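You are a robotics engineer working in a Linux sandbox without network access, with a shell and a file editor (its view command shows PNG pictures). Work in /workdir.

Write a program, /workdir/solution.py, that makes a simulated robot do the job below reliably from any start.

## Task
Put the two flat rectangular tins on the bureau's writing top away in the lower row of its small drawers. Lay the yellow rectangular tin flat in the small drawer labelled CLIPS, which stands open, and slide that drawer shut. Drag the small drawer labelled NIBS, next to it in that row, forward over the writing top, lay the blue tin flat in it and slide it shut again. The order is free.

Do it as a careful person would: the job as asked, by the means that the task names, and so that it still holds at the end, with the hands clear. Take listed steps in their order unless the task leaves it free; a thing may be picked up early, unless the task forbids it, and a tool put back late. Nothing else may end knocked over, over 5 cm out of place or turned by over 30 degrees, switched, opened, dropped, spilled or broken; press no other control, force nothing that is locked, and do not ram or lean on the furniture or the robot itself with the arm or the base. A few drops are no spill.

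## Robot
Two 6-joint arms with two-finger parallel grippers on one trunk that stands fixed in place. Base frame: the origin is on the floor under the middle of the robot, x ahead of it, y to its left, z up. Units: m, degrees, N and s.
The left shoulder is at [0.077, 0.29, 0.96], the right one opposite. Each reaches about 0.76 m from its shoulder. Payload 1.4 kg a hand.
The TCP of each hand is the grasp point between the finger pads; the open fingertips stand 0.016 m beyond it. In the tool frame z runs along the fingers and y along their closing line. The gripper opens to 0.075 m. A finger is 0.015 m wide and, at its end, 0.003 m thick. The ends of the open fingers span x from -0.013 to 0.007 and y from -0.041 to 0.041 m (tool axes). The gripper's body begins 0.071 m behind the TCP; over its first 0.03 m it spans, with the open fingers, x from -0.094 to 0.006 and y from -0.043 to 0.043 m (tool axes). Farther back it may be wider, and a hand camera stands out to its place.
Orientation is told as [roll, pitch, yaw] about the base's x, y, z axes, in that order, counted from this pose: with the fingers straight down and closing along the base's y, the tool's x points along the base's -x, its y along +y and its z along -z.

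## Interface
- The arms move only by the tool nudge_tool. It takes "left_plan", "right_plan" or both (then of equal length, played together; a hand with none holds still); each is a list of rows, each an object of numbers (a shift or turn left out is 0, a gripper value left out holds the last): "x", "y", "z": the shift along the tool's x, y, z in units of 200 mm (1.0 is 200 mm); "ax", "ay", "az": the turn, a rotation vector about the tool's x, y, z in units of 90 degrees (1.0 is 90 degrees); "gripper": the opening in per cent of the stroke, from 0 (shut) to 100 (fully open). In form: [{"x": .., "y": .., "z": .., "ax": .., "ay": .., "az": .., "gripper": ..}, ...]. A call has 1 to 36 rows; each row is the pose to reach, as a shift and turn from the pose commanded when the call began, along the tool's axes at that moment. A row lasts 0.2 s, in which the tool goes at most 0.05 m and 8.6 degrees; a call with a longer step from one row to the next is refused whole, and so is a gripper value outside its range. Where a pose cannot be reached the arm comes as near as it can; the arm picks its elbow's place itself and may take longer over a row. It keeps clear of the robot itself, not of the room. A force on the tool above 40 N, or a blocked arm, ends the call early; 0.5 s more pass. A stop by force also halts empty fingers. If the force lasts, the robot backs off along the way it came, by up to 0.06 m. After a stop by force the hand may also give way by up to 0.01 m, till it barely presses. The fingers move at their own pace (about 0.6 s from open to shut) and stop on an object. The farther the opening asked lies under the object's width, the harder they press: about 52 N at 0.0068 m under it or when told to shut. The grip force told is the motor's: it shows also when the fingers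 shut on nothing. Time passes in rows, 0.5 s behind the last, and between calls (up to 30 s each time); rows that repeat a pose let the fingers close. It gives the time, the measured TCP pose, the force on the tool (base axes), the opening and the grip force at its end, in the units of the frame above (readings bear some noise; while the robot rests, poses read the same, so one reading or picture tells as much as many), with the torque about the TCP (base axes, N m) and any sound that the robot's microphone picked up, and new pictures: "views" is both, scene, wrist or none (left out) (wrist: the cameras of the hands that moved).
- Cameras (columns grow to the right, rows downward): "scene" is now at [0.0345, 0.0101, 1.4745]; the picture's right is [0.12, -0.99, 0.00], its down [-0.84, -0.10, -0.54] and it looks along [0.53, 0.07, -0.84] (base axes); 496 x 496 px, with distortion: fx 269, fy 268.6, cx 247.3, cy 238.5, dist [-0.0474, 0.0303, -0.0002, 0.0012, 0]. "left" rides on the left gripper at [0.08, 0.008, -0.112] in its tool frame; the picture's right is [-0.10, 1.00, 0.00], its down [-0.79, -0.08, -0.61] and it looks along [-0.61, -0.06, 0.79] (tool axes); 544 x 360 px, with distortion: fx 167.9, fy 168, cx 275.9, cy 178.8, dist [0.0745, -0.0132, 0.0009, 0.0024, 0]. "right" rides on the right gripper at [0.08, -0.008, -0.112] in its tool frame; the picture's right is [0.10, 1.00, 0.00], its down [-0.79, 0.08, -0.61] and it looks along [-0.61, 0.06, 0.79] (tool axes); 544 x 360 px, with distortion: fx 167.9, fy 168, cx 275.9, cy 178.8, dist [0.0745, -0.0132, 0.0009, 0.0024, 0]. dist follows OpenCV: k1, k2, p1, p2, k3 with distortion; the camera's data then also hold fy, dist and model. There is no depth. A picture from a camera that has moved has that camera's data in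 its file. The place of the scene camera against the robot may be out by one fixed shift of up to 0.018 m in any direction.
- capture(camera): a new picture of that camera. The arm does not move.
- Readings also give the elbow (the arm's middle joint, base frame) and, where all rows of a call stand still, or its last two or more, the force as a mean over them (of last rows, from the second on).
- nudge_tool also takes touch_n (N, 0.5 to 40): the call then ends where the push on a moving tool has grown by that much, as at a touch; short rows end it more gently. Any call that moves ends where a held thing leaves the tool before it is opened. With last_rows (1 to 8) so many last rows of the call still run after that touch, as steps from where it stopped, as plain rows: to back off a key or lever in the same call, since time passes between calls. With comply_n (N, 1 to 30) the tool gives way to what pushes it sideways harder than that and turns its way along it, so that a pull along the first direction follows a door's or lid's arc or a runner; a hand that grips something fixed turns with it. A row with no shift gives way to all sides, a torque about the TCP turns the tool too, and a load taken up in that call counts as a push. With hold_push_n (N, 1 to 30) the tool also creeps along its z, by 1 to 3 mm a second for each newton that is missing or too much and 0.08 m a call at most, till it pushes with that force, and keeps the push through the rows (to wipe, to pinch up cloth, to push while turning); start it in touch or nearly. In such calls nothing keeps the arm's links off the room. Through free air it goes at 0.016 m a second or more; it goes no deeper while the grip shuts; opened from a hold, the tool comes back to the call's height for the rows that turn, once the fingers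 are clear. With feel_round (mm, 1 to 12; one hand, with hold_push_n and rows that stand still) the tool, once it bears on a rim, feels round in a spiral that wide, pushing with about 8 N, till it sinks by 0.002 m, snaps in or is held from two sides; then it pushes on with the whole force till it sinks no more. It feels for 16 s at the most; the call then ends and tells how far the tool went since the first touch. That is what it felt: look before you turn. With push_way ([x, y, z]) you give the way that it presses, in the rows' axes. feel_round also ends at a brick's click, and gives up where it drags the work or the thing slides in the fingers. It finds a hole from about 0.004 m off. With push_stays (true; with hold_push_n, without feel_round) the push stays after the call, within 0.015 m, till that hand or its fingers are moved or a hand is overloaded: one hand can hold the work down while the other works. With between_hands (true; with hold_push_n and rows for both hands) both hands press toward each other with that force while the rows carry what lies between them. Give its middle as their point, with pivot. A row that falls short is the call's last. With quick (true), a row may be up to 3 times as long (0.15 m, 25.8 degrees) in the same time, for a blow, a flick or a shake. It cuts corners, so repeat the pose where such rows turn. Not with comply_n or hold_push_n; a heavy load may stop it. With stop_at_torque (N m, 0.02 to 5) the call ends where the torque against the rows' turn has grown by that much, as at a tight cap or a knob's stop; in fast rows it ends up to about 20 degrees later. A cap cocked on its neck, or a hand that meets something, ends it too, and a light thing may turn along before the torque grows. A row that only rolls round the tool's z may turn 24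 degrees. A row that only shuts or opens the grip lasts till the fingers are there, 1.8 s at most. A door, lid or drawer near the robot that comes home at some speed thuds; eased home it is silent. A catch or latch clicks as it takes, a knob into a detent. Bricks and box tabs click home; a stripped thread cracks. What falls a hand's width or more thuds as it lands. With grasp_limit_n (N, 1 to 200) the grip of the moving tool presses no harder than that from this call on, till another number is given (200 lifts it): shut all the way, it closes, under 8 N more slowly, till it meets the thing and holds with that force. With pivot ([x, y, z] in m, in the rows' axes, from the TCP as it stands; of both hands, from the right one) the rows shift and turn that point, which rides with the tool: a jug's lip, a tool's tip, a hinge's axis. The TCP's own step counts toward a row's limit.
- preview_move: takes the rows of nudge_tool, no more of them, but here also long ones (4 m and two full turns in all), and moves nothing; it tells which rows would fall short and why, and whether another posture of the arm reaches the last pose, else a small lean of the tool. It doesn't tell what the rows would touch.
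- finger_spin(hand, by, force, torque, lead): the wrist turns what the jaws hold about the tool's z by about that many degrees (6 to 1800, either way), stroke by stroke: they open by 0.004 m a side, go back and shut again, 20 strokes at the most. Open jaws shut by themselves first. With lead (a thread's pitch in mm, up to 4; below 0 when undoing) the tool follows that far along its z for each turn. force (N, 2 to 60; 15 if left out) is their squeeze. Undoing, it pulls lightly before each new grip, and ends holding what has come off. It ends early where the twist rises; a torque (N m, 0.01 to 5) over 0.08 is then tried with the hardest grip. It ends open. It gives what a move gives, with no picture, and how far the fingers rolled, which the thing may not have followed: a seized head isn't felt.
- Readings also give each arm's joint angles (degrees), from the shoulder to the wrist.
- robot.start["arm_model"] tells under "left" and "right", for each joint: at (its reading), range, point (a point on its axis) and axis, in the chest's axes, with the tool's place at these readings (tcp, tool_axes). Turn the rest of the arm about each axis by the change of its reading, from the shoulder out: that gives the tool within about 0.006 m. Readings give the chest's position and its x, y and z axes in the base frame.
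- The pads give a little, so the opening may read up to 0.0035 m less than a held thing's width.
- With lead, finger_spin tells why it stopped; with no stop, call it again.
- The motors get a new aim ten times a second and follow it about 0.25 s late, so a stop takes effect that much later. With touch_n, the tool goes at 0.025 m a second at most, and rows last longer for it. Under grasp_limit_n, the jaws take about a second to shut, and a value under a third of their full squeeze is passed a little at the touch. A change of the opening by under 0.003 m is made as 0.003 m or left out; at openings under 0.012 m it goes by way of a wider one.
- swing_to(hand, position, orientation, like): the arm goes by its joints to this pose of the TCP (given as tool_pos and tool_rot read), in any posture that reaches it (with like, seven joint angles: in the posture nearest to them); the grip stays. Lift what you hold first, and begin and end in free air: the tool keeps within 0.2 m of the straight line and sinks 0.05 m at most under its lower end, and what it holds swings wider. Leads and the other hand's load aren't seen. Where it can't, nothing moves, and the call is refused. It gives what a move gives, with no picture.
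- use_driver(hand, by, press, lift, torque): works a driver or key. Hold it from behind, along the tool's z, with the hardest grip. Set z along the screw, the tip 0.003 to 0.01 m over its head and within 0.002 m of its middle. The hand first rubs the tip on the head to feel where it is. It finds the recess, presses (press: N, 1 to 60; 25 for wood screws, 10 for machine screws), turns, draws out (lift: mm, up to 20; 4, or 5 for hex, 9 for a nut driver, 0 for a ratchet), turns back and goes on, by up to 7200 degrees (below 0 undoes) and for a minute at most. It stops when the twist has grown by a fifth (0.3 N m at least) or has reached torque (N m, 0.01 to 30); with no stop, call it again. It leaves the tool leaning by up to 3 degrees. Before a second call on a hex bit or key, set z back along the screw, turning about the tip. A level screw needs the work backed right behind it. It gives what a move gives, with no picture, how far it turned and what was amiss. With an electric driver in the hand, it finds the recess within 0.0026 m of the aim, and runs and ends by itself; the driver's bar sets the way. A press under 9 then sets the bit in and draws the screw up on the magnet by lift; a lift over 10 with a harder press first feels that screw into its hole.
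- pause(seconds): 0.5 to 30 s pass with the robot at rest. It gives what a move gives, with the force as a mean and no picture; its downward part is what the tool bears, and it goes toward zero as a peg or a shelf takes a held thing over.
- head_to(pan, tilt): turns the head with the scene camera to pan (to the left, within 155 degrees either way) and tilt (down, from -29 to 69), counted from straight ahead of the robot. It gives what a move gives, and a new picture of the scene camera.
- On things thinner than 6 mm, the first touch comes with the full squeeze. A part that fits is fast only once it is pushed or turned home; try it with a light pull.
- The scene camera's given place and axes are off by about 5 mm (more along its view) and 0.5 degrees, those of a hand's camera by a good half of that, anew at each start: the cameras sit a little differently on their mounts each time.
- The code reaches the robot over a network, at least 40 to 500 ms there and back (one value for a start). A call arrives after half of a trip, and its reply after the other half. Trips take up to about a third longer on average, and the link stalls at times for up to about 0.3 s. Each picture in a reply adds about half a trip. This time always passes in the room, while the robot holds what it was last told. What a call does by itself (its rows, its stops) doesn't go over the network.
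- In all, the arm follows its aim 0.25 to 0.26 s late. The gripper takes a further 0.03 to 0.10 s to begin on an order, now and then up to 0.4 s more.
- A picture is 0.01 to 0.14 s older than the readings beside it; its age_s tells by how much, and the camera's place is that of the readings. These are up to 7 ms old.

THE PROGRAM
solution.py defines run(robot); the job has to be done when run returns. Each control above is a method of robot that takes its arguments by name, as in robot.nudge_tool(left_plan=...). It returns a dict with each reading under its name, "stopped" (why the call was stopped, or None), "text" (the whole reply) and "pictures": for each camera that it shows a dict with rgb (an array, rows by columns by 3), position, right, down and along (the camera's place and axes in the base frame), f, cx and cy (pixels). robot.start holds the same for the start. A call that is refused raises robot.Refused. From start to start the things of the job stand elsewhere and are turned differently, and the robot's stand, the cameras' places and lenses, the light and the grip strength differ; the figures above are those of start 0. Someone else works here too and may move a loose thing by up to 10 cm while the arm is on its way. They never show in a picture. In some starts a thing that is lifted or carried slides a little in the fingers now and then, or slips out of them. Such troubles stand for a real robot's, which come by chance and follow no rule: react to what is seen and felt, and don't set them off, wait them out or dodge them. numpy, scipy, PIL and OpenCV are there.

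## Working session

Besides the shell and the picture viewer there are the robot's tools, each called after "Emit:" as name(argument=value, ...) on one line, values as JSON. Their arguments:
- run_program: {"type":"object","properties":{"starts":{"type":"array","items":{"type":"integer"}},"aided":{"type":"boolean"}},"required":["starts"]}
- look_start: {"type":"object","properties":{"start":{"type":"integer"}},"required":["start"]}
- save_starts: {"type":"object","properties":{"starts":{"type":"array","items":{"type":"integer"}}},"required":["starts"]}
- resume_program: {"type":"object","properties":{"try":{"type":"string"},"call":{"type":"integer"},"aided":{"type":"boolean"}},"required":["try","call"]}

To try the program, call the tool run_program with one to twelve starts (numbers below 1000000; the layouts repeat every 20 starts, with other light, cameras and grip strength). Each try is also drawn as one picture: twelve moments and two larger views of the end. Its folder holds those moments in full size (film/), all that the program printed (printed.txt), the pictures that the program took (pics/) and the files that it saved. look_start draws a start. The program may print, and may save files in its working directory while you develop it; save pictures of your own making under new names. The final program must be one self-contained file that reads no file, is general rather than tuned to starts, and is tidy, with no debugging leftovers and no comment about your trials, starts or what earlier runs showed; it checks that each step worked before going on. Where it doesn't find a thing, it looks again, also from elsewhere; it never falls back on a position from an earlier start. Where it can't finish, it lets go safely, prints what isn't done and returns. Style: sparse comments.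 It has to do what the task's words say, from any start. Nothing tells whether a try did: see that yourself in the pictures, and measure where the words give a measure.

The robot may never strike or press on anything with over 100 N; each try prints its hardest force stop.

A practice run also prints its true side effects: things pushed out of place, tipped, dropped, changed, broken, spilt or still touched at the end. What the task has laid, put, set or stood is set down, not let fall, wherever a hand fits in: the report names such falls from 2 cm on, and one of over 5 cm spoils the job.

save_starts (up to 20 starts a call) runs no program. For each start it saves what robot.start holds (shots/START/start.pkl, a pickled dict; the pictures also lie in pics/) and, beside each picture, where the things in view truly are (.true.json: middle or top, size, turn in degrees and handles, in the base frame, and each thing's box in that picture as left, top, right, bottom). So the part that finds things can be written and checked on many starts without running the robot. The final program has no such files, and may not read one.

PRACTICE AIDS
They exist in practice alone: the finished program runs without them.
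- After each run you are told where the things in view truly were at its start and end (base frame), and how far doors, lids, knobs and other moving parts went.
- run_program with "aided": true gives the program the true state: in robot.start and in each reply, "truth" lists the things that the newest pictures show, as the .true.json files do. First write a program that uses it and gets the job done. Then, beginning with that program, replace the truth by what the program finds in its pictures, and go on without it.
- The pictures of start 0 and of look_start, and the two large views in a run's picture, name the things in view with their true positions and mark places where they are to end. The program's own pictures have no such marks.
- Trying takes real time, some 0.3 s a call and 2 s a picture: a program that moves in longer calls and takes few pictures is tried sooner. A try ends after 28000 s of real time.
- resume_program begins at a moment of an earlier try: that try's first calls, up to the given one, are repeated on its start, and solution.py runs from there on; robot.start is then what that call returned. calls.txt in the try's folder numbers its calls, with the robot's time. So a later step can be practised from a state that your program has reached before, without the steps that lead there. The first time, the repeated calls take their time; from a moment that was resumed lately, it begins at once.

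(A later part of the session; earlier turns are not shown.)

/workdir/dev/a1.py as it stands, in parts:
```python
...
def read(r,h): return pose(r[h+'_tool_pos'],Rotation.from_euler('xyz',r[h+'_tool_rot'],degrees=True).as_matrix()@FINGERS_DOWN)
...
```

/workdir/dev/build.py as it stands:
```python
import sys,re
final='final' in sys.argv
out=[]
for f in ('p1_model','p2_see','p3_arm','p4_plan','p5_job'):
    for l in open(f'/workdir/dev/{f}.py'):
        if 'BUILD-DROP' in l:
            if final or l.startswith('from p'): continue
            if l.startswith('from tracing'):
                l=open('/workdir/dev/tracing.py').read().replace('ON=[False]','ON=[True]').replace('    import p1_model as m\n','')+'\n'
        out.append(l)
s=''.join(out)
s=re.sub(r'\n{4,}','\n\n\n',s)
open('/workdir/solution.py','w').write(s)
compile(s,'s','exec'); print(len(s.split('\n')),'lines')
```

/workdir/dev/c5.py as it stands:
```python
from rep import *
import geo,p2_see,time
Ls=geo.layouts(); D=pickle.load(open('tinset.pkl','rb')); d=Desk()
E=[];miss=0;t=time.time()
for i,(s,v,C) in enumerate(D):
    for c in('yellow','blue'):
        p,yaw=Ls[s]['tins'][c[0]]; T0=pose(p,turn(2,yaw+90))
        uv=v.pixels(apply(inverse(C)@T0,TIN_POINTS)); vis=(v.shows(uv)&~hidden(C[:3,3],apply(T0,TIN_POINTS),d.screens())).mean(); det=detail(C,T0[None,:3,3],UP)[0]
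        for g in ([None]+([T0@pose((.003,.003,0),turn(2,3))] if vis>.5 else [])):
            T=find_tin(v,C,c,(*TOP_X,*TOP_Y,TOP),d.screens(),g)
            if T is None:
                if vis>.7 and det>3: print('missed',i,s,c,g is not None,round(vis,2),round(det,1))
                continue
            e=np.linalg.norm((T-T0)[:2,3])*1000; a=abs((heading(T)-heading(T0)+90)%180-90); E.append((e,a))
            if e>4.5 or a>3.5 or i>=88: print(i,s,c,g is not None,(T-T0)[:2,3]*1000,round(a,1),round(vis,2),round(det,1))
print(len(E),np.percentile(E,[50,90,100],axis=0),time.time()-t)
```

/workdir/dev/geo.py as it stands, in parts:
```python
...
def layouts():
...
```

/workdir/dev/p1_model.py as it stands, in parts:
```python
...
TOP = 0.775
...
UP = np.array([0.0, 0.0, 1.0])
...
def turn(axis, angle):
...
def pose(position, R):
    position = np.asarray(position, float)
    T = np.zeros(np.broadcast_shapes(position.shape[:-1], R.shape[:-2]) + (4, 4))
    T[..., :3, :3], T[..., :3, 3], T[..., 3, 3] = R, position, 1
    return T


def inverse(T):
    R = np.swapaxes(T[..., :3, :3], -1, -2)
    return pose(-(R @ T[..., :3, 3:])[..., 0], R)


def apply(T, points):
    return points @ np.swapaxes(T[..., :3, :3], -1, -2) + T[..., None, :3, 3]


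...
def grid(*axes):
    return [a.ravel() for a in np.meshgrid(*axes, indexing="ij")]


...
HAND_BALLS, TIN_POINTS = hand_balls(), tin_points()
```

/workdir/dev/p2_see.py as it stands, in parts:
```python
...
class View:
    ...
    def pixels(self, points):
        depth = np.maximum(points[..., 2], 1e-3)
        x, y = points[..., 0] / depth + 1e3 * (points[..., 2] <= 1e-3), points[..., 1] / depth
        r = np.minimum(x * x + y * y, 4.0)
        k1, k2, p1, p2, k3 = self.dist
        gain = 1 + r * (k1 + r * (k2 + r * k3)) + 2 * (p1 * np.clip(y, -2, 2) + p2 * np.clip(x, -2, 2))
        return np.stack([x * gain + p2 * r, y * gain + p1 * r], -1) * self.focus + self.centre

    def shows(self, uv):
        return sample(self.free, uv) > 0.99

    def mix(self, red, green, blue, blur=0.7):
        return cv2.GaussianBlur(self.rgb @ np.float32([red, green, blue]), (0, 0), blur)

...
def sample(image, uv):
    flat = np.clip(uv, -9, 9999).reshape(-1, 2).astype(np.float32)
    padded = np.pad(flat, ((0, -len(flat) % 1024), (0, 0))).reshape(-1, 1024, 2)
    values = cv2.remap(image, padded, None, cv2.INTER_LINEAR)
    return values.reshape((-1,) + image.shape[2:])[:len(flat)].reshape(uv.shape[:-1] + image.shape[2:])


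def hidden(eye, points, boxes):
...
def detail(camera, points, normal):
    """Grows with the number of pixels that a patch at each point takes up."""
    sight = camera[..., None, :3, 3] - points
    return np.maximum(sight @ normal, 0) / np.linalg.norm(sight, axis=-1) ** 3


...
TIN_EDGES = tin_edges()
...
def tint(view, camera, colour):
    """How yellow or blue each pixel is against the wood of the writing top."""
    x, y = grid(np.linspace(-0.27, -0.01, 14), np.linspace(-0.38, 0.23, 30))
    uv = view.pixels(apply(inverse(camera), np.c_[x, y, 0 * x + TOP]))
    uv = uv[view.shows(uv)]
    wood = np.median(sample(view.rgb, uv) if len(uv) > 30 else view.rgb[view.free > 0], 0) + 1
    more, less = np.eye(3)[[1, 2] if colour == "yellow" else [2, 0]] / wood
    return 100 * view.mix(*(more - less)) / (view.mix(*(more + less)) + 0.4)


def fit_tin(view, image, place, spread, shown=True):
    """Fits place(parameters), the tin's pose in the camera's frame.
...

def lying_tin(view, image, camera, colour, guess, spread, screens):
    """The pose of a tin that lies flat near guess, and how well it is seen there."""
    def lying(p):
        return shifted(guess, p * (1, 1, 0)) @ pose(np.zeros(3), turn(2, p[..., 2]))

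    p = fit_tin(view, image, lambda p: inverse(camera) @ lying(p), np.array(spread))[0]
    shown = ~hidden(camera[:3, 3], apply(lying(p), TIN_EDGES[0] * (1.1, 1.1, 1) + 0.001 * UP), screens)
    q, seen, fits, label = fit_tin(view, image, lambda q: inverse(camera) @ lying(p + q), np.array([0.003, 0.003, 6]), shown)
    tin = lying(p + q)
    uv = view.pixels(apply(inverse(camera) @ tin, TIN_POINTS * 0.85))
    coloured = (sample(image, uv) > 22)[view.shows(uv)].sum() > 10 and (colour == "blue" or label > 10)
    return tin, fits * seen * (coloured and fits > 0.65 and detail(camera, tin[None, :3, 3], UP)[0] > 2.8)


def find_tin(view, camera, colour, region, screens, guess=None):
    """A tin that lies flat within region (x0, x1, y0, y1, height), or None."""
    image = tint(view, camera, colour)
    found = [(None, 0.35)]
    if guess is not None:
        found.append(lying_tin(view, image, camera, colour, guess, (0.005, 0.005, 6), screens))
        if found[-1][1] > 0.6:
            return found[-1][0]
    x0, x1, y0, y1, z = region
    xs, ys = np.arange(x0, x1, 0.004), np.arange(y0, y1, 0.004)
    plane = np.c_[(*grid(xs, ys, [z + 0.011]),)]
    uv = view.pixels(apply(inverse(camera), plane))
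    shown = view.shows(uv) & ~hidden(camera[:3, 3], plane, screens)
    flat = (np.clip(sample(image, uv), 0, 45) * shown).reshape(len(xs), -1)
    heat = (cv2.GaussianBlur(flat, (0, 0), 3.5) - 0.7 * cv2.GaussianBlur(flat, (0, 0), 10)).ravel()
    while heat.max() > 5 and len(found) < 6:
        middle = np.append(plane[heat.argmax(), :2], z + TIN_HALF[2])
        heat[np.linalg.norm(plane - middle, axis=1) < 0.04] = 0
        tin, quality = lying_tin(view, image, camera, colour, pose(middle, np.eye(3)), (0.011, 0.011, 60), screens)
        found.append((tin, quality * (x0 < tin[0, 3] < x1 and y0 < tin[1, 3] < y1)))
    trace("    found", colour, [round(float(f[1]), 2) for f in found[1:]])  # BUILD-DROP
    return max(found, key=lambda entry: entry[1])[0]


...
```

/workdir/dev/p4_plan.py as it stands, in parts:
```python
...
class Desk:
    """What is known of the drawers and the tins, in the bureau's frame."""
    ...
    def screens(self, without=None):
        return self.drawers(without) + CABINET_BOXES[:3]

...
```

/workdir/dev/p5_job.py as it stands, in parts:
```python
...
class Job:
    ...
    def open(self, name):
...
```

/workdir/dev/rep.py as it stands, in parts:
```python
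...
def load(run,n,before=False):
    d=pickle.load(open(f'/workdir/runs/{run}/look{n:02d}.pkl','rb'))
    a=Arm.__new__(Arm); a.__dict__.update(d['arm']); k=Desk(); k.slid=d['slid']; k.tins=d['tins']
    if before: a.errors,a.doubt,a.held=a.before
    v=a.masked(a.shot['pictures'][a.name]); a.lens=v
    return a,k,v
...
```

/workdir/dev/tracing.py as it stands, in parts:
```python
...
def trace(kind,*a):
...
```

View /tmp/m.png

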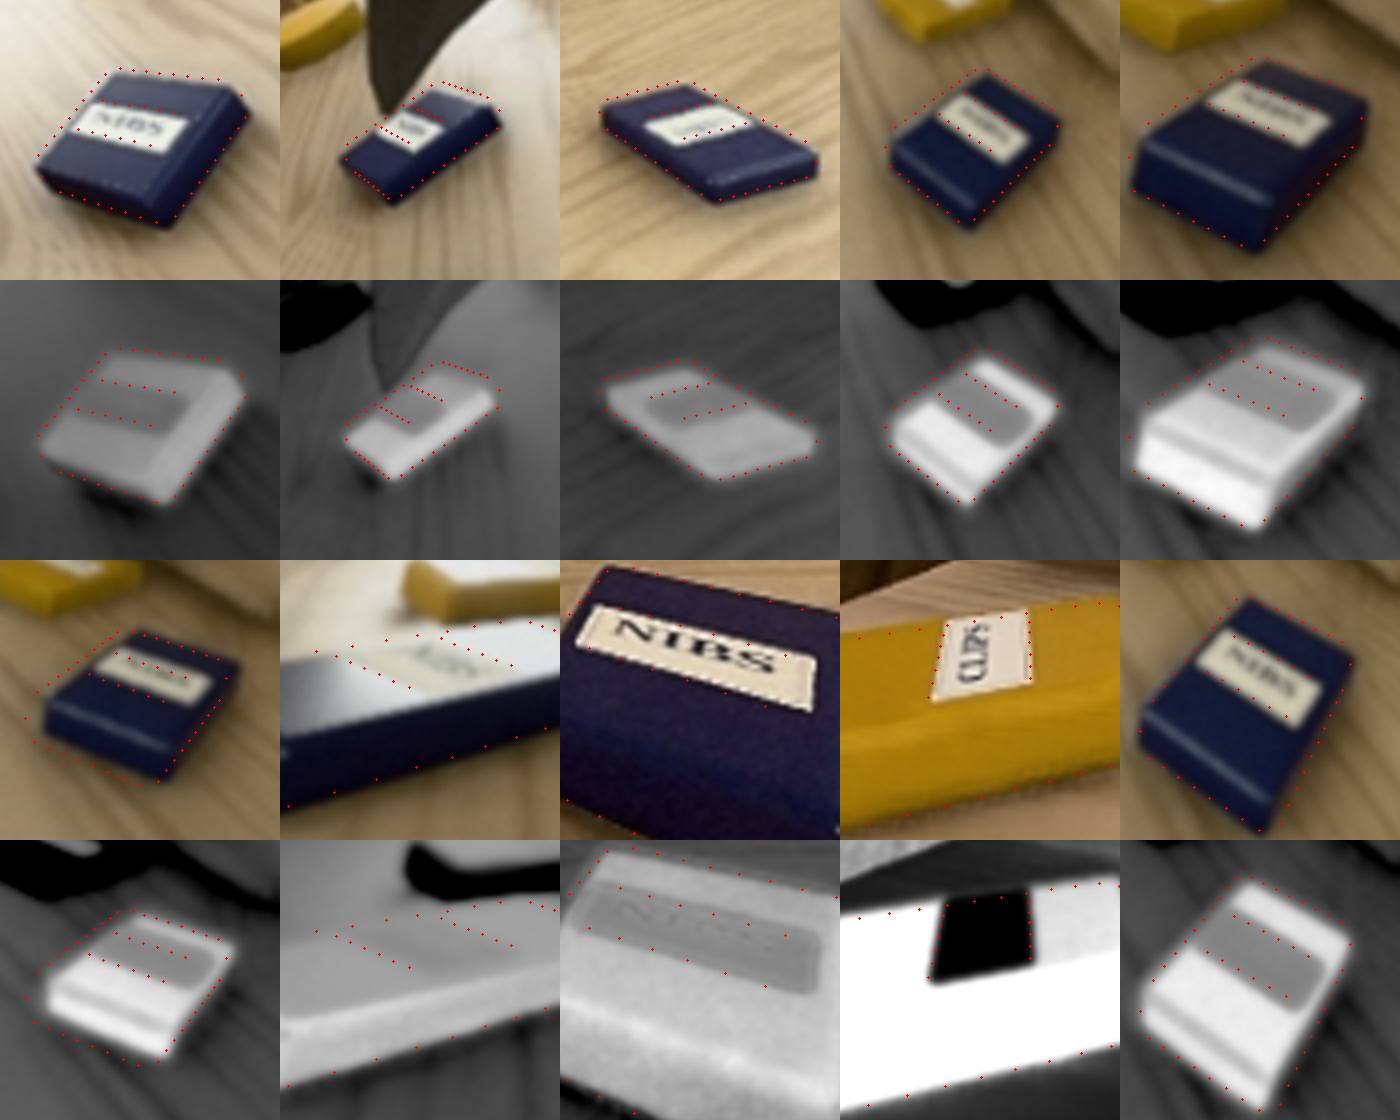

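```bash
cd /workdir/dev && cat > c7.py <<'E'
from rep import *
import geo,p2_see,time
Ls=geo.layouts(); D=pickle.load(open('tinset.pkl','rb')); d=Desk()
def tint2(view,camera,colour,k,dark):
    x, y = grid(np.linspace(-0.27, -0.01, 14), np.linspace(-0.38, 0.23, 30))
    uv = view.pixels(apply(inverse(camera), np.c_[x, y, 0 * x + TOP])); uv = uv[view.shows(uv)]
    wood = np.median(sample(view.rgb, uv) if len(uv) > 30 else view.rgb[view.free > 0], 0) + 1
    more, less = np.eye(3)[[1, 2] if colour == "yellow" else [2, 0]] / wood
    r=view.mix(*(more - less)) / (view.mix(*(more + less)) + k)
    if dark: r=r+dark*np.clip(0.9-view.mix(*less),0,1)
    return 100*(1+k)/1.4*r
for c,k,dark in(('blue',.4,0),('blue',1.5,0),('blue',4,0),('blue',1.5,.08),('blue',1.5,.16),('blue',4,.08),('yellow',.4,0),('yellow',1.5,0)):
    R=[]
    for i,(s,v,C) in enumerate(D):
        p,yaw=Ls[s]['tins'][c[0]]; T0=pose(p,turn(2,yaw+90))
        uv=v.pixels(apply(inverse(C)@T0,TIN_POINTS)); vis=(v.shows(uv)&~hidden(C[:3,3],apply(T0,TIN_POINTS),d.screens())).mean(); det=detail(C,T0[None,:3,3],UP)[0]
        if vis<.7 or det<3 or i in(74,85): continue
        im=tint2(v,C,c,k,dark); f=lambda p:inverse(C)@T0@pose(p*(1,1,0),turn(2,p[...,2]))
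        r=fit_tin(v,im,f,np.array([.004,.004,5]),~hidden(C[:3,3],apply(T0,TIN_EDGES[0]*(1.1,1.1,1)+.001*UP),d.screens())); uv=v.pixels(apply(f(r[0]),TIN_POINTS*.85))
        R.append([np.hypot(*r[0][:2])*1000,abs(r[0][2]),r[2]*100,min(r[3],99),np.percentile(sample(im,uv)[v.shows(uv)],70)])
    R=np.array(R); print(c,k,dark,len(R),'err',np.percentile(R[:,0],[50,90,100]),'ang',np.percentile(R[:,1],[50,90,100]),'fits',np.percentile(R[:,2],[0,10,50]),'label',np.percentile(R[:,3],[0,10,50]),'col',np.percentile(R[:,4],[0,10,50]))
E
python3 c7.py
```

```text
blue 0.4 0 47 err [2.3 4.1 6.3] ang [0.5 2.1 5.4] fits [50.  64.8 86.2] label [-0.   1.7 12.2] col [20.4 24.  32.9]
blue 1.5 0 47 err [2.6 4.7 6.6] ang [0.6 1.8 4.4] fits [50.  60.6 86.8] label [-3.7 -2.2  5.2] col [18.6 22.4 30. ]
blue 4 0 47 err [2.8 5.2 6.8] ang [0.5 1.8 8.5] fits [50.  63.2 81.6] label [-10.3  -7.   -0.1] col [19.  23.  30.4]
blue 1.5 0.08 47 err [1.7 3.3 5.1] ang [0.5 1.1 3.3] fits [ 50.   77.9 100. ] label [ 1.4  4.3 15.1] col [27.1 30.5 38.8]
blue 1.5 0.16 47 err [1.4 2.5 5. ] ang [0.5 1.  4.8] fits [ 63.9  82.1 100. ] label [ 6.5 11.3 24.3] col [36.5 39.3 50.7]
blue 4 0.08 47 err [1.2 2.5 5. ] ang [0.4 1.5 3.4] fits [ 63.9  84.5 100. ] label [ 1.7  6.1 17.3] col [35.7 39.4 48.9]
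yellow 0.4 0 47 err [1.  2.  2.5] ang [0.6 1.5 4.1] fits [68.6 79.3 92.1] label [10.9 21.  48.8] col [23.7 38.4 46.4]
yellow 1.5 0 47 err [0.9 1.7 2.3] ang [0.6 1.4 2.1] fits [74.2 81.5 93.3] label [14.2 25.  54.9] col [27.2 39.  47.2]
```

```bash
cd /workdir/dev && python3 - <<'E'
s=open('p2_see.py').read()
s=s.replace('''    return 100 * view.mix(*(more - less)) / (view.mix(*(more + less)) + 0.4)
''','''    hue = 180 * view.mix(*(more - less)) / (view.mix(*(more + less)) + 1.5)
    return hue if colour == "yellow" else hue + 28 * np.clip(0.9 - view.mix(*less), 0, 1)
''')
s=s.replace('"""How yellow or blue each pixel is against the wood of the writing top."""','"""How yellow or dark blue each pixel is against the wood of the writing top."""')
s=s.replace("def lying_tin(view, image, camera, colour, guess, spread, screens):","def lying_tin(view, image, camera, guess, spread, screens, least_label):")
s=s.replace('''(sample(image, uv) > 22)[view.shows(uv)].sum() > 10 and (colour == "blue" or label > 10)''','''(sample(image, uv) > 24)[view.shows(uv)].sum() > 10 and label > least_label''')
s=s.replace("lying_tin(view, image, camera, colour, guess, (0.005, 0.005, 6), screens)","lying_tin(view, image, camera, guess, (0.005, 0.005, 6), screens, 0)")
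s=s.replace("lying_tin(view, image, camera, colour, pose(middle, np.eye(3)), (0.011, 0.011, 60), screens)","lying_tin(view, image, camera, pose(middle, np.eye(3)), (0.011, 0.011, 60), screens, 9)")
open('p2_see.py','w').write(s)
E
sed -i 's/ or i>=88//' c5.py; python3 build.py; python3 c5.py
```

```text
1310 lines
missed 4 0 blue False 1.0 3.1
26 1 blue False [2.9 2. ] 4.9 0.92 15.1
26 1 blue True [2.8 1.9] 4.9 0.92 15.1
missed 31 8 blue False 0.95 18.3
missed 31 8 blue True 0.95 18.3
74 12 yellow False [11.1  5.6] 1.9 0.9 12.4
74 12 yellow True [11.1  5.5] 1.9 0.9 12.4
78 19 blue True [-0.2 -0.3] 3.7 1.0 5.9
81 19 blue False [-0.3  0.1] 3.5 1.0 9.0
missed 85 19 blue False 1.0 7.0
missed 85 19 blue True 1.0 7.0
missed 90 0 blue False 1.0 8.5
missed 92 0 blue False 1.0 8.2
210 [[ 1.1  0.5]
 [ 2.2  1.7]
 [12.4  4.9]] 191.3997917175293
```

Emit:
run_program(starts=[0])

```text
start 0: the program ran to its end; ended at 370 s after 150 calls; force stops 0; side effects: none; picture: runs/011_start0/film.png
truly, at the start (base frame, m): paper clip tin middle [0.601, 0.007, 0.782], turned -70.0 degrees; clips drawer middle [0.708, 0.086, 0.812], slid to 0.112 (shut 0.0, open 0.112); nibs drawer middle [0.82, -0.064, 0.812], slid to 0.0 (shut 0.0, open 0.112); nib tin middle [0.603, -0.123, 0.782], turned 127.0 degrees; polishing block middle [0.541, -0.33, 0.792], turned -80.0 degrees
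truly, at the end (base frame, m): clips drawer middle [0.82, 0.086, 0.812], slid to -0.0 (shut 0.0, open 0.112); nibs drawer middle [0.82, -0.064, 0.812], slid to -0.0 (shut 0.0, open 0.112); nib tin middle [0.843, -0.075, 0.8], turned 97.0 degrees; polishing block middle [0.541, -0.33, 0.792], turned -80.0 degrees; label pad middle [0.65, 0.5, 0.807], turned 0.0 degrees; beeswax tin middle [0.696, -0.33, 0.787], turned -90.0 degrees
truly, parts that move: clips drawer slides from 0 (shut) to 112 (open) mm: 112 at the start, -0 to 112 on the way, -0 at the end; nibs drawer slides from 0 (shut) to 112 (open) mm: 0 at the start, 0 to 112 on the way, -0 at the end; bills drawer slides from 0 (shut) to 112 (open) mm: 0 at the start, 0 to 0 on the way, 0 at the end; receipts drawer slides from 0 (shut) to 112 (open) mm: 0 at the start, 0 to 0 on the way, 0 at the end; left cookbook cupboard door turns from 0 (shut) to 100 (open) degrees: 0 at the start, 0 to 0 on the way, 0 at the end; recipes drawer slides from 0 (shut) to 112 (open) mm: 0 at the start, 0 to 0 on the way, 0 at the end; top bureau drawer slides from 0 (shut) to 304 (open) mm: 0 at the start, 0 to 0 on the way, 0 at the end; sealing wax drawer slides from 0 (shut) to 112 (open) mm: 0 at the start, 0 to 0 on the way, 0 at the end
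```

```bash
cd /workdir && cut -c1-190 runs/011_start0/trace.txt | grep -v "^  drawers\|^  look\|found" | sed 's/np.float64//g; s/array//g; s/ \+/ /g' | head -150
```

```text
 l t4 at [ 328.4 301.4 1027.2] err [-0.3 1.4 0.4] q [ 0. -45. 140. 25. 91. 0.] dq [ 0. -0.3 0.2 -0.2 0.5 0. ] --+-+- F [1.6, -1.0, 2.2] gap 0.075
 r t7 at [ 327.3 -301.9 1028.4] err [-1.4 -1.9 1.6] q [ -0. -45. 140. 25. 90. -0.] dq [-0.3 -0.5 -0.1 0.4 0.1 -0.1] --+-+- F [0.3, 0.6, 1.3] gap 0.075
bureau [765.7 -66.2] 0.07355213086842644 8
 l t16 at [-232.8 81.2 999.5] err [-1.3 1.9 1.9] q [22. 48. 41. 59. 67. 39.] dq [-0.1 -1.3 2. -1. 0.1 -0.1] ++-+-+ F [-2.7, 0.9, -1.3] gap 0.075
 fix 158/159 moves tip by [ 1.5 -2.8 -0.3]
 spot yellow (([-163.2, 71.6, 782. ]), (20.2))
 spot blue (([-160.2, -59.4, 782. ]), (36.2))
direct yellow inf None None False
staged 23.6 left (0, (45.0), (-0.007000000000000001)) (([-230., 190.]), (0.0))
 l t23 at [-217.6 54. 817.9] err [ -4.3 0.8 -14.4] q [ 39. 65. 47. 45. 125. 53.] dq [-0. 1.6 -0.6 0.8 -0.8 -0.1] +++-++ F [-5.2, 6.1, 0.2] gap 0.066
 fix 67/69 moves tip by [-1.1 0.4 -2.1]
 spot yellow (([-164.4, 71.5, 782. ]), (21.6))
 l t26 at [-185. 55.9 822.7] err [ 8.7 -4.5 12.4] q [ 37. 69. 40. 43. 126. 51.] dq [-0. 0.1 -2.1 -0.4 0.5 -0.2] -+--+- F [-7.1, 5.3, 0.9] gap 0.066
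 l t29 at [-199.8 65.8 803.8] err [-6.2 5.5 -6.4] q [ 37. 68. 44. 44. 125. 52.] dq [-0.1 -0.4 1.8 0.5 -0.1 0.4] 0-++-+ F [-2.4, 1.0, -0.6] gap 0.066
 l t32 at [-192.5 57.2 813.3] err [ 1.1 -3.2 3. ] q [ 37. 69. 41. 43. 125. 52.] dq [ 0.1 0. -0.6 -0. -0.2 0.2] ++--+- F [-6.1, 5.9, -0.4] gap 0.066
 l t34 at [-190.3 59.2 811.7] err [ 3.4 -1.1 1.5] q [ 37. 68. 42. 42. 125. 51.] dq [-0.1 -0.2 0.4 -1.2 -0.1 -0.1] -0+0+- F [1.7, -1.7, 0.4] gap 0.066
 fix 57/59 moves tip by [-1.4 -2.8 0.2]
 spot yellow (([-164.5, 73. , 782. ]), (24.5))
 l t38 at [-178.9 70.1 796.1] err [-2. 2.2 3.8] q [ 35. 74. 34. 46. 126. 52.] dq [-0. -1.6 2.3 -0.5 0.1 -0. ] -+-+++ F [-3.6, 2.9, 0.3] gap 0.066
 l t40 at [-177.9 69. 790.7] err [-1.1 1.1 -1.5] q [ 35. 77. 30. 48. 126. 52.] dq [-0. 1. -2. 1.7 0.1 0. ] 0+-+-0 F [-5.8, 4.3, 2.3] gap 0.066
 l t42 at [-172.2 63.2 800. ] err [ 4.6 -4.7 7.7] q [ 35. 77. 27. 48. 125. 52.] dq [ 0.1 1.4 -4.3 1.7 -0.2 0.1] 0-+--0 F [-3.7, 2.7, 0.0] gap 0.066
 l t44 at [-171.5 64.8 798.5] err [ 5.3 -3. 6.3] q [ 35. 76. 31. 46. 126. 52.] dq [-0. -0.3 -0.2 -1.2 0.1 0.1] 0-+-+- F [4.1, -3.4, -1.3] gap 0.066
 fix 57/59 moves tip by [-0. 0.2 -0.5]
 spot yellow (([-164. , 70.6, 782. ]), (19.1))
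 gripped 0.0431
 l t50 at [-190.4 54.8 820.5] err [ 1.6 -1.8 -2.1] q [ 37. 68. 42. 43. 126. 54.] dq [-0. 0.5 -0.5 -0.4 -0.4 -0.1] +-+-++ F [6.7, -5.2, -1.0] gap 0.0431
 held [ 5.7 0.6 8.6 -23.5] 1.0 0.95
 fix 66/68 moves tip by [ 1.3 2.3 -0.4]
 l t55 at [-267.6 191.9 813.5] err [-2.3 1.9 -0.7] q [ 25. 32. 113. -4. 106. 22.] dq [-0.1 -0.2 0.3 0.3 -0.1 -0.1] --+-+- F [3.8, -2.6, -2.5] gap 0.0431
 held [-3.9 -2.5 9.4 -1. ] 0.97 0.97
 fix 117/119 moves tip by [-1.2 -2.3 2.5]
 l t61 at [-241.9 188.8 806.8] err [ 1.5 -1.2 2.6] q [ 27. 42. 126. -54. 115. 14.] dq [ 0.1 0.2 0.1 -1.2 0.3 0.3] +++-+- F [-0.4, -0.1, 2.9] gap 0.0431
 l t66 at [-317.6 191.2 834.4] err [0.7 1.2 2.2] q [ 33. 28. 143. -55. 120. 16.] dq [-0.2 -0.2 0.3 -0.6 0. -0.1] +-+-++ F [2.7, -0.3, -3.0] gap 0.0661
 fix 168/173 moves tip by [-0.3 1.6 0. ]
 spot yellow None
direct yellow 23.6 left (0, (15.0), (0.013)) False
staged 23.6 left (0, (10.0), (-0.007000000000000001)) (([-230., 190.]), (0.0))
 l t72 at [-226.1 188.5 832.3] err [-1. -1.5 -1. ] q [19. 60. 47. 61. 94. 22.] dq [ 0.2 -0. 0.3 -0.2 -0. -0.1] -+-+-- F [-4.4, 1.6, -0.8] gap 0.0661
 fix 86/88 moves tip by [0.6 0.1 0.6]
 spot yellow (([-220.4, 190.9, 782. ]), (-1.9))
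 l t76 at [-209.4 190.5 811.1] err [ 0.2 -0.2 -0.2] q [19. 67. 39. 63. 94. 21.] dq [ 0. 0.4 -0.8 0.5 0.2 0.5] -+-+-- F [-7.2, 2.1, -0.3] gap 0.0661
 l t78 at [-208.9 190.2 811.9] err [ 0.7 -0.4 0.6] q [19. 67. 39. 62. 93. 20.] dq [-0. 0.3 -0.7 0.3 -0.1 -0.1] 0-+--- F [2.0, -1.5, -1.2] gap 0.0661
 fix 65/75 moves tip by [-0.4 -0.2 -0.7]
 spot yellow (([-220.4, 191.1, 782. ]), (-1.6))
 l t81 at [-205.9 191.8 793.1] err [-1.1 1.1 -0.1] q [18. 69. 39. 60. 93. 20.] dq [-0.1 -0.4 0.8 -0.3 -0.1 -0.3] -+---- F [-4.8, 0.9, 0.5] gap 0.0661
 l t83 at [-204. 190. 793.6] err [ 0.8 -0.7 0.3] q [19. 69. 38. 61. 94. 20.] dq [ 0.2 0.2 -0.5 0.1 0.4 -0. ] ++-+++ F [-6.8, 3.6, 0.3] gap 0.0661
 l t86 at [-206.6 191.5 791.6] err [-1.8 0.8 -1.7] q [18. 69. 39. 60. 93. 20.] dq [-0. -0.2 0.7 -0.1 -0. 0.1] --+--0 F [3.0, -0.8, -0.9] gap 0.0661
 l t88 at [-203.3 190.2 793.7] err [ 1.5 -0.6 0.5] q [18. 69. 39. 60. 93. 20.] dq [ 0. -0.2 0.3 -0.6 0. -0.1] 0+-+0- F [-1.7, 0.3, 0.8] gap 0.0661
 fix 50/59 moves tip by [0.6 0.6 0.4]
 spot yellow (([-220.6, 190.5, 782. ]), (-1.6))
 gripped 0.0433
 l t93 at [-207.7 188.6 814.5] err [ 0.3 -2.1 -1.2] q [19. 66. 39. 62. 93. 20.] dq [ 0.2 0.5 -0.7 0.2 0. 0.2] +-++0+ F [5.4, -2.0, -1.0] gap 0.0433
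 held [ 0.3 -0.2 1.4 -2.1] 0.93 0.76
 fix 76/87 moves tip by [ 0.1 1.4 -0.9]
laying [-40.6 167.4 844. ] 21.34281917278192
 l t101 at [-60.2 169.5 922.9] err [-1.6 -1.3 -5.8] q [ 20. 53. 71. -15. 105. 10.] dq [ 0.1 0.3 0.5 -0.3 -0.2 0. ] -+-+-+ F [-6.1, 2.8, 0.2] gap 0.0433
 held [-0.2 -0.1 0.3 0.9] 0.93 0.76
 fix 65/67 moves tip by [-2.2 -5.4 -1.6]
 l t104 at [-57.4 170.3 932.8] err [ 1.2 -0.4 4.2] q [ 20. 53. 69. -14. 106. 10.] dq [ 0.1 -0. -1. 1.1 0.3 0. ] ---0+0 F [-0.2, 0.2, -2.1] gap 0.0433
 l t106 at [-60.9 171.7 926.8] err [-2.3 1. -1.8] q [ 20. 53. 71. -15. 106. 10.] dq [ 0. -0.3 0.5 0.5 0.2 -0. ] -0+--0 F [4.7, -1.7, -0.2] gap 0.0433
 l t108 at [-59.3 171.5 927.5] err [-0.7 0.8 -1.1] q [ 19. 53. 71. -16. 106. 10.] dq [-0. -0.1 0.5 -0.4 0.1 0.1] 0+---0 F [-3.4, 1.5, -0.1] gap 0.0433
 l t112 at [-60.5 172.6 879.6] err [-1.4 0.8 -5. ] q [ 19. 58. 66. -9. 104. 11.] dq [-0. 0.2 0.3 -0. -0. -0.3] -+-+-+ F [-6.4, 1.6, 0.5] gap 0.0433
 held [ -5.5 -1. 5.6 -13.3] 0.39 0.66
 fix 86/87 moves tip by [0.7 0.1 0.1]
 l t115 at [-57.6 171. 888.5] err [ 1.5 -0.8 3.9] q [ 19. 58. 65. -9. 104. 11.] dq [-0. -0. -0.8 0.6 -0.2 0.1] +--+++ F [1.7, 0.1, -2.2] gap 0.0433
 l t117 at [-59.6 172. 886.5] err [-0.5 0.1 1.9] q [ 19. 57. 66. -9. 104. 11.] dq [-0. -0.3 0.2 0.1 -0.1 0. ] 00+-+- F [5.3, -2.7, -1.8] gap 0.0433
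 l t120 at [-42. 167.4 840.7] err [-1.4 -0. -3.3] q [ 18. 74. 35. 17. 102. 14.] dq [ 0.1 -0.2 1.1 -0.7 0.3 -0. ] -+-+-+ F [-6.5, 1.6, 0.9] gap 0.0433
 held [ 16.9 1.5 -1.4 -44.5] 0.55 0.82
 fix 53/55 moves tip by [-0.5 -0.7 0.1]
release [-47.6 165.9 818.9] 793.3976218289231
 l t126 at [-58.3 171.4 934.3] err [0.3 0.7 5.7] q [ 19. 52. 70. -15. 106. 10.] dq [-0.1 -0.5 -0.1 0.4 -0.1 0.1] +-+-+- F [3.9, -0.4, -1.2] gap 0.0533
 l t132 at [-119.9 158.8 957.7] err [-0.1 0.3 -2. ] q [ 18. 44. 64. 29. 71. -88.] dq [-0. 0. 0.4 -0.5 0.1 0.3] ---+-- F [-0.5, -0.4, -1.8] gap 0.075
 fix 115/137 moves tip by [ 0.7 1.2 -0. ]
 inside [-40.9 168.2 801. ]
hold [(([ 0. , 0. , 20.1, -1.2, 78. ]), 16, 'left')]
 l t139 at [-148.3 196.4 851. ] err [1.2 0.5 4.2] q [ 27. 56. 103. -57. 114. -70.] dq [-0.1 -0.4 -0. -0.2 -0.1 -0.1] -++--- F [0.5, -1.3, 0.8] gap 0.0
 fix 32/37 moves tip by [ 0.2 -0.4 0.7]
 l t143 at [-118.7 195.1 848.3] err [-3.2 -0.7 1.4] q [ 25. 60. 94. -52. 114. -71.] dq [ 0.4 -0.1 0.6 -0.8 1.1 -0.3] -+-+-- F [-8.0, 2.3, 3.5] gap 0.0
 l t146 at [-85. 195. 848.9] err [-3.6 -0.8 2. ] q [ 24. 65. 83. -45. 112. -71.] dq [ 0.5 -0.3 0.7 -0.8 1.4 -0.1] -+-+-0 F [-9.4, 1.1, 3.1] gap 0.0
 l t149 at [-50.2 195.1 848.9] err [-3. -0.8 2. ] q [ 22. 71. 70. -38. 111. -71.] dq [ 0.5 0. 0.4 -1.1 1.8 -0.4] -+-+-- F [-11.5, 1.8, 3.6] gap 0.0
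 TEXT ['heard: thud']
 l t152 at [-15.6 194.7 849.1] err [-2.5 -1.1 2.2] q [ 21. 79. 52. -29. 110. -71.] dq [ 0.5 0.1 0. -0.7 1.9 -0.2] -+-+-+ F [-12.8, 2.9, 4.7] gap 0.0
 fix 19/20 moves tip by [0.2 0.4 0.1]
 l t155 at [-55.6 194.1 847.9] err [ 0.5 -1.8 1. ] q [ 22. 69. 73. -39. 110. -71.] dq [ 0.1 -0. -0.2 0.2 -0.2 0.1] +-+--+ F [5.9, -2.0, -3.5] gap 0.0
 fix 30/31 moves tip by [ 0.3 3.1 -1.7]
direct blue 31.6 right (0, (40.0), (0.013)) True
staged 22.9 right (0, (25.0), (-0.007000000000000001)) (([-230., -85.]), (59.99999999999999))
 l t164 at [-439.7 366.2 1032.2] err [ 0.1 -0. 2.6] q [ 0. -46. 140. 25. 90. -0.] dq [ 0.1 -0.6 0.2 -0.4 0. -0.3] --++-+ F [0.8, -0.2, 2.2] gap 0.075
 r t169 at [-203.9 20.4 936.9] err [-1.4 -0. 2.4] q [ 30. 52. 43. 56. 109. 33.] dq [ 0. -0.3 -0.1 0.4 -0.2 -0. ] ++-+++ F [-6.8, -3.7, -1.4] gap 0.075
 fix 135/142 moves tip by [ 0.1 -0.9 2.5]
 r t174 at [-180.6 -71.5 832.5] err [ 0.7 3.3 -1. ] q [ 16. 57. 54. 45. 80. -18.] dq [ 0.4 0.1 0.1 -0.5 0.4 0.1] -++--- F [-0.7, 0.2, 1.6] gap 0.066
 fix 44/47 moves tip by [-0.3 0.6 0.5]
 spot blue (([-160.8, -58.9, 782. ]), (37.0))
 r t177 at [-173.5 -69.5 812.2] err [ 0. -1.1 0.7] q [ 16. 61. 51. 44. 79. -18.] dq [-0.2 -0.6 1. -0.7 -0.3 -0.1] 0+---- F [-6.2, -0.4, -0.9] gap 0.066
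 r t179 at [-170. -67.6 812.5] err [3.5 0.8 1.1] q [ 16. 62. 50. 45. 80. -18.] dq [ 0.1 0.2 -0.6 -0.4 0.3 0.2] ++-+++ F [0.4, -0.2, 0.8] gap 0.066
 r t182 at [-174.3 -67.4 811. ] err [-0.7 1. -0.5] q [ 16. 62. 50. 45. 80. -18.] dq [ 0.1 0.1 -0.2 0.2 -0.1 0. ] 0-++-- F [4.8, 1.4, -0.3] gap 0.066
 fix 39/39 moves tip by [ 0.4 -2. -0.2]
 spot blue (([-160.8, -58.2, 782. ]), (36.8))
 r t185 at [-167.9 -64.8 793.9] err [-1.1 -2.1 0.4] q [ 16. 66. 46. 45. 80. -18.] dq [-0.2 -0. -0.1 0.6 -0.2 -0. ] ++--++ F [-6.6, -2.5, 1.1] gap 0.066
 r t187 at [-167.7 -63.8 792.5] err [-1. -1.1 -1. ] q [ 16. 66. 47. 45. 80. -18.] dq [-0. 0. 0.1 0.2 0.2 0. ] +0+-+0 F [3.7, 0.7, 3.6] gap 0.066
 r t189 at [-165.3 -62.4 792.6] err [ 1.4 0.3 -0.9] q [ 16. 67. 45. 45. 80. -18.] dq [ 0. 0.7 -1.1 0.5 0. -0.1] 00---0 F [-7.9, -2.4, 1.3] gap 0.066
 r t191 at [-163.8 -61. 793.3] err [ 2.9 1.7 -0.1] q [ 16. 66. 46. 44. 80. -18.] dq [ 0.1 0.2 -0.1 -0.8 0.1 -0.1] 0-+-0+ F [5.2, 1.7, -0.2] gap 0.066
 fix 31/33 moves tip by [ 0.1 -0.8 -0.2]
 spot blue (([-161. , -58.3, 782. ]), (37.5))
 gripped 0.0434
 r t197 at [-177.4 -68.2 810.4] err [-2.8 -0.8 -7.7] q [ 16. 62. 51. 45. 80. -18.] dq [ 0. 0.5 0.6 -0.3 0.1 0.3] --++-- F [6.7, 1.7, -0.6] gap 0.0434
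 held [ 0.6 -0.1 -4.6 -1.7] 0.9 0.5
 fix 35/44 moves tip by [-0.2 0.1 0.2]
 r t201 at [-238.6 -103.1 815.4] err [ 0.2 -2.8 -0.1] q [ 13. 46. 78. 39. 70. -44.] dq [-0.3 0. -0. 0.2 -0.1 -0.3] --+--- F [5.0, 1.0, -1.6] gap 0.0434
 held [ 1.8 -0.6 -2.9 -1.4] 0.82 0.5
 fix 52/53 moves tip by [-0.2 1.9 0.5]
 r t205 at [-235.2 -92.4 792.5] err [-1.4 -0.9 1.1] q [ 13. 48. 81. 33. 69. -43.] dq [ 0.2 0.1 -0.7 1.4 0.7 -0. ] +++--+ F [1.6, 0.7, 3.9] gap 0.0434
 r t209 at [-243.8 -109.1 833.6] err [0.6 0.8 2.2] q [ 11. 41. 83. 37. 68. -45.] dq [ 0.2 -0.2 -0.2 0.2 0.2 0. ] --++-- F [4.4, 1.0, -1.2] gap 0.0664
 fix 47/49 moves tip by [ 0.2 -0.1 -0. ]
 spot blue (([-232.2, -91.8, 782. ]), (59.5))
direct blue 22.9 right (0, (10.0), (0.013)) False
staged 22.9 right (0, (5.0), (-0.007000000000000001)) (([-230., -85.]), (59.99999999999999))
hold [(([66.9, -8.6, 16.2]), 4, 'right')]
 r t217 at [-65.4 -8.8 807.5] err [-4.7 0.8 -9.2] q [ 15. 68. 76. -37. 86. 68.] dq [ 0.1 0.3 0.7 0.2 -0.2 -0. ] ++--++ F [-4.1, -1.3, 4.0] gap 0.0424
 fix 68/70 moves tip by [-1. 0. -1.7]
 r t221 at [-42.5 -4. 809.2] err [-0.3 0.1 -2.2] q [ 15. 73. 66. -32. 87. 68.] dq [ 0.1 0.2 -0.1 0.1 0.2 -0.3] 0+-++- F [-6.3, -1.7, 2.2] gap 0.0424
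 r t223 at [-42.7 -1.5 811.6] err [-0.5 2.6 0.2] q [ 15. 73. 66. -32. 86. 68.] dq [ 0.1 0.1 -0.3 0.2 -0.5 -0.1] 0-+--+ F [1.2, 0.1, -1.7] gap 0.0424
 r t225 at [-42.3 -5.1 810.8] err [-0.1 -1. -0.6] q [ 15. 73. 66. -33. 87. 69.] dq [-0.1 0. 0.2 -0.2 -0. 0.2] --+-++ F [6.8, 2.1, -2.8] gap 0.0424
 fix 64/70 moves tip by [-1.3 3. -1.3]
 r t229 at [-24.2 1.6 807.3] err [-0.4 0.1 1.3] q [ 15. 78. 55. -28. 87. 68.] dq [ 0. -0.2 0.6 -0.7 0.1 0.2] -+-++- F [-7.3, -2.1, 3.0] gap 0.0424
 r t231 at [-23.9 2. 804.4] err [-0.1 0.5 -1.6] q [ 15. 79. 55. -27. 87. 68.] dq [ 0.1 0.3 -0.1 -0.1 0.1 -0. ] 0+-+-- F [-3.4, -0.9, 1.4] gap 0.0424
 r t233 at [-24.9 1.5 803.1] err [-1.1 0. -2.9] q [ 15. 79. 55. -27. 87. 68.] dq [-0. 0.1 0. 0.5 -0.2 0. ] --++-0 F [1.9, 1.0, -3.1] gap 0.0424
 r t235 at [-24. 0.4 804.1] err [-0.2 -1.1 -1.8] q [ 15. 79. 55. -27. 87. 68.] dq [-0.1 0. -0.1 0.5 0.1 0. ] 0-0-+0 F [3.0, 1.1, -3.5] gap 0.0424
 fix 53/57 moves tip by [-0.2 0.5 -0.2]
 knob 0.0212
 r t241 at [-52.4 4.2 805.8] err [ 0.4 2.7 -0.2] q [ 16. 72. 69. -35. 88. 69.] dq [ 0.2 0.3 -0.6 0.5 -0. 0.1] +-+-++ F [10.7, 2.6, -0.3] gap 0.0212
 r t244 at [-81.5 2.7 805.2] err [ 0.3 1.3 -0.7] q [ 17. 67. 81. -42. 89. 69.] dq [ 0.2 0.1 -0.3 0.4 0.3 0.1] +-+-++ F [9.8, 4.5, -0.2] gap 0.0212
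 r t246 at [-110.1 4. 804.8] err [ 0.7 2.6 -1.2] q [ 18. 63. 91. -48. 90. 69.] dq [ 0.2 0.3 -0.6 0.5 0.2 0.1] +-+-++ F [9.5, 3.0, -0.3] gap 0.0212
 r t249 at [-137.3 3.4 805. ] err [ 2.5 2. -1. ] q [ 19. 59. 100. -53. 91. 69.] dq [ 0.2 0.4 -1. 0.9 0.2 0.1] +-+-++ F [13.8, 4.6, -1.4] gap 0.0212
 fix 77/78 moves tip by [ 0.9 -1.7 0.7]
 r t254 at [-168.2 -6. 817. ] err [-0. 1.6 3. ] q [ 19. 54. 110. -58. 91. 69.] dq [ 0.2 -0.3 0.1 -0.2 0. -0.1] +-+-+0 F [3.5, 0.6, -3.2] gap 0.0422
 fix 82/86 moves tip by [ 0.4 -0.8 1.1]
direct blue 22.9 right (0, (10.0), (0.013)) False
staged 22.9 right (0, (5.0), (-0.007000000000000001)) (([-230., -85.]), (59.99999999999999))
 r t262 at [-225.7 -81.5 835.8] err [1.4 1.6 2.8] q [ 18. 62. 42. 68. 82. -40.] dq [ 0. -0. -0.6 0.2 -0.2 0.3] -+-++- F [-6.9, -2.2, 0.1] gap 0.0662
 fix 41/42 moves tip by [0.8 0.8 1.8]
 spot blue (([-233.2, -92.6, 782. ]), (60.0))
 r t266 at [-225.1 -79.3 811.5] err [1.1 1.3 0.5] q [ 18. 64. 46. 64. 82. -40.] dq [ 0.1 -0.3 0.5 -0.7 -0.1 -0.4] +++-+- F [-2.8, -1.8, 0.4] gap 0.0662
 r t268 at [-227.2 -81.7 809.1] err [-1. -1.2 -1.8] q [ 18. 64. 45. 65. 82. -40.] dq [-0.1 0.2 -0. 0.2 -0.1 0. ] -+-+++ F [-3.0, 0.0, 1.0] gap 0.0662
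 r t270 at [-226.7 -80.9 810.5] err [-0.5 -0.3 -0.5] q [ 18. 64. 45. 64. 82. -40.] dq [0. 0. 0.1 0. 0.2 0. ] +-0-+0 F [3.9, 1.4, 0.0] gap 0.0662
 fix 24/26 moves tip by [ 0.2 -1.6 -0.5]
 spot blue (([-233.4, -92.1, 782. ]), (59.9))
 r t274 at [-223.2 -78.4 796.6] err [ 1.6 -1. 3.7] q [ 19. 65. 46. 62. 82. -40.] dq [-0.1 -0.3 -0.2 0.1 0.1 -0. ] +++--+ F [0.7, -0.5, 2.2] gap 0.0662
 r t276 at [-223.1 -77.3 792.9] err [ 1.6 -0. -0.1] q [ 19. 66. 45. 62. 82. -40.] dq [-0. 0.6 -1.2 0.5 0.2 0.1] +++--0 F [-7.1, -2.9, 2.0] gap 0.0662
 r t278 at [-223.9 -77.9 793.6] err [ 0.9 -0.6 0.6] q [ 19. 66. 45. 62. 82. -40.] dq [-0.1 0.1 -0.3 0.2 0.1 -0.1] 0-+--- F [5.6, 1.9, 0.0] gap 0.0662
```

View /workdir/runs/011_start0/film.png

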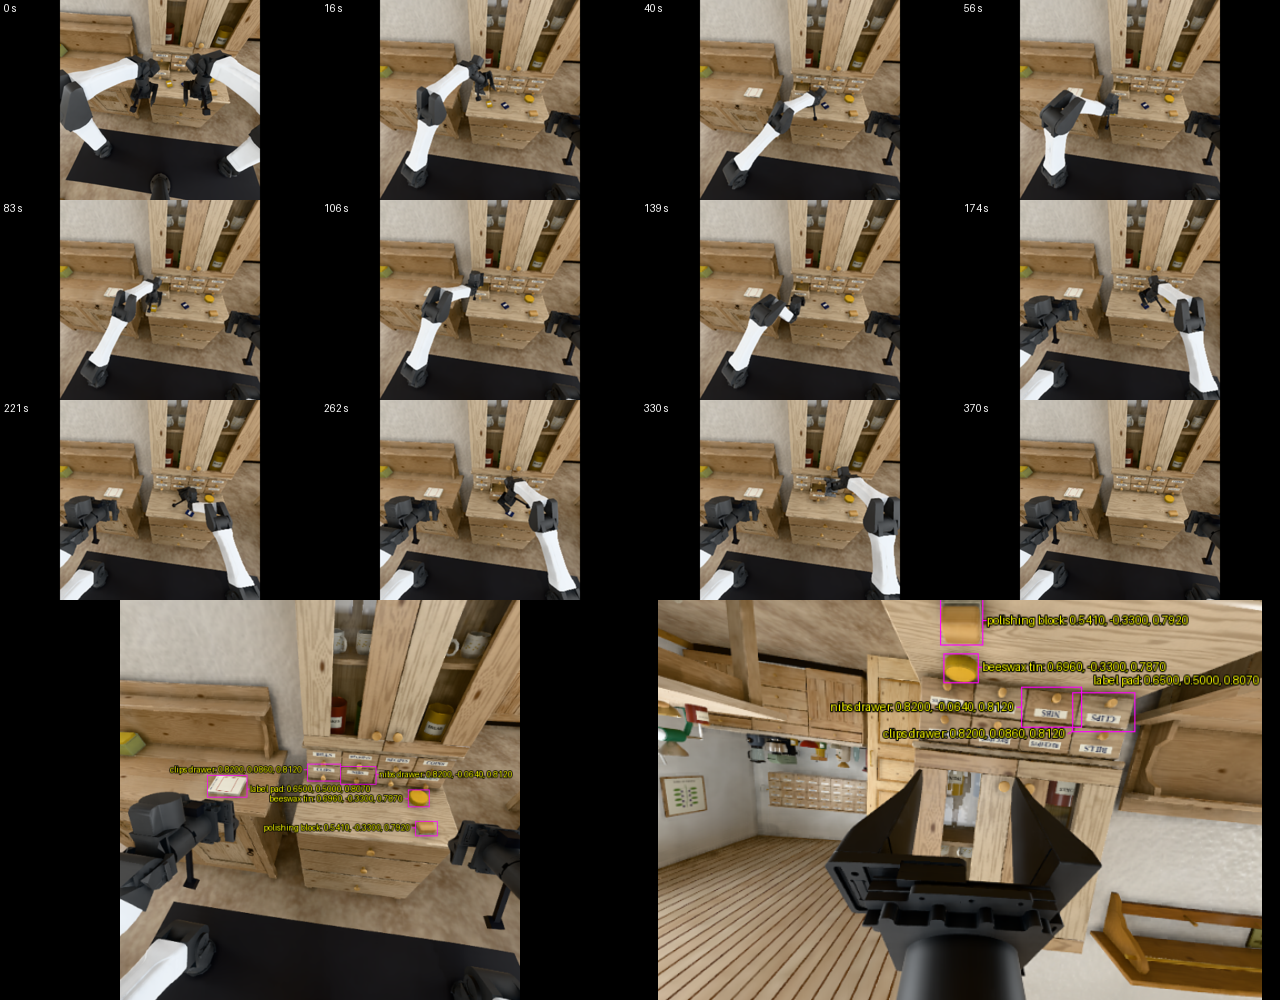

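```bash
cd /workdir && cat > dev/tr.sh <<'E'
cut -c1-200 /workdir/runs/$1/trace.txt | grep -v "found" | sed 's/np.float64//g; s/array//g; s/ \+/ /g; s/ q \[[^]]*\] dq/ dq/; s/ gap .*//; s/\[ /[/g; s/moves tip by //'
E
sh dev/tr.sh 011_start0 | tail -42 | grep -v drawers; cd dev; python3 rep.py 011_start0 3 4 5 6 13
```

```text
 r t304 at [-62. -19.2 928.1] err [-0.8 1.7 -1.7] dq [0.1 0.1 0.2 -0.2 -0.4 -0.1] 0-+--0 F [3.8, 1.0, -0.8]
 r t307 at [-61.5 -22.4 927.5] err [-0.3 -1.5 -2.3] dq [-0. 0.1 -0. 0.3 0.3 -0.1] ---+++ F [-1.0, -0.3, -2.4]
 r t310 at [-57.9 -16.2 883.9] err [-0.7 1.6 0. ] dq [0.2 -0.1 0.2 -0.2 0.2 0.1] -+-+-+ F [-8.2, -1.5, 0.3]
 held [12.4 1.2 -9.3 16.6] 0.35 0.84
 fix 100/100 [-0.8 2.7 0.1]
 look 38 at [-58.6 -13.4 884. ]
 r t313 at [-57. -17.2 884.2] err [0.1 0.5 0.3] dq [0. -0. 0.1 -0.2 -0. -0.1] -+-+-- F [-5.1, -1.7, 0.7]
 r t316 at [-43.1 -13.8 845.5] err [-0.6 -0.1 0.7] dq [-0.1 -0.6 1.1 -0.6 -0.3 -0.2] -+-+-+ F [-9.4, -2.9, 0.5]
 held [-17.2 -0.1 -2. -12.7] 0.84 0.47
 fix 71/72 [-0. -0. -0.3]
 look 39 at [-43.2 -13.9 845.2]
release [-46.4 -13.3 843.1] 820.7450845053246
 r t323 at [-60.8 -21.3 933.9] err [0.4 -0.5 4. ] dq [-0.1 -0.4 0.5 -0.8 -0.4 -0.2] +-+-+- F [1.9, 0.5, -0.4]
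 r t329 at [-129.5 -57. 928.4] err [1. 1.2 1.1] dq [0.1 0.1 -0.3 -0.2 0.2 0.3] --+--- F [4.8, 1.4, 0.6]
 fix 82/91 [0.8 -1.1 1.4]
 look 40 at [-128.7 -58.1 929.8]
 inside None
 r t334 at [-187.5 -58.9 964.7] err [3.1 2.3 2.2] dq [0.3 0.2 -0.5 -0.5 0.5 0.1] +-+++- F [6.5, 1.5, 1.0]
 fix 91/91 [1.1 -1.1 0.8]
 look 41 at [-186.4 -60. 965.5]
 inside None
hold [(([0. , 0. , 24.5, -2.5, 88.8]), 15, 'right')]
 r t346 at [-149.8 15.6 847.8] err [0.2 1.3 -1. ] dq [0. 0.1 -0.2 0.3 -0.3 -0.2] -+---+ F [-3.4, -1.5, 2.4]
 fix 61/63 [-0.9 2.8 -2.4]
 look 42 at [-150.7 18.4 845.4]
 r t349 at [-119.3 15.6 850.2] err [-3.4 1.2 1.4] dq [0.4 -0.4 0.9 -0.8 0.5 -0.1] -+-+-+ F [-9.3, -1.8, 3.2]
 r t352 at [-83.5 15.9 850.2] err [-1.8 1.5 1.4] dq [0.3 0. 0.4 -1. 0.5 -0.1] -+-+-- F [-10.0, -2.7, 3.5]
 r t355 at [-49.8 15.8 850.7] err [-2.3 1.4 1.9] dq [0.3 -0.3 0.7 -0.8 0.7 -0. ] -+-+-0 F [-11.8, -2.9, 4.2]
 r t358 at [-15.8 15.3 851.2] err [-2.4 1. 2.5] dq [0.1 -0.8 1.4 -1. -0. 0. ] -+-+-- F [-12.9, -4.0, 4.3]
 fix 45/47 [-0.5 1.5 -0.7]
 look 43 at [-16.2 16.9 850.6]
 r t362 at [-56.7 13.8 847.3] err [-0.4 -0.6 -1.5] dq [-0.1 -0.1 0.2 0.4 -0.2 -0. ] +-+-++ F [5.0, 1.7, -3.5]
 fix 50/51 [1.2 -3.5 -1. ]
 look 44 at [-55.5 10.3 846.3]
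 r t370 at [-438.3 -238.5 1030.3] err [1. -1.4 2.7] dq [-0.4 -0.2 -0. -0.4 -0.2 -0. ] --+--- F [0.2, 0.3, 1.6]
```

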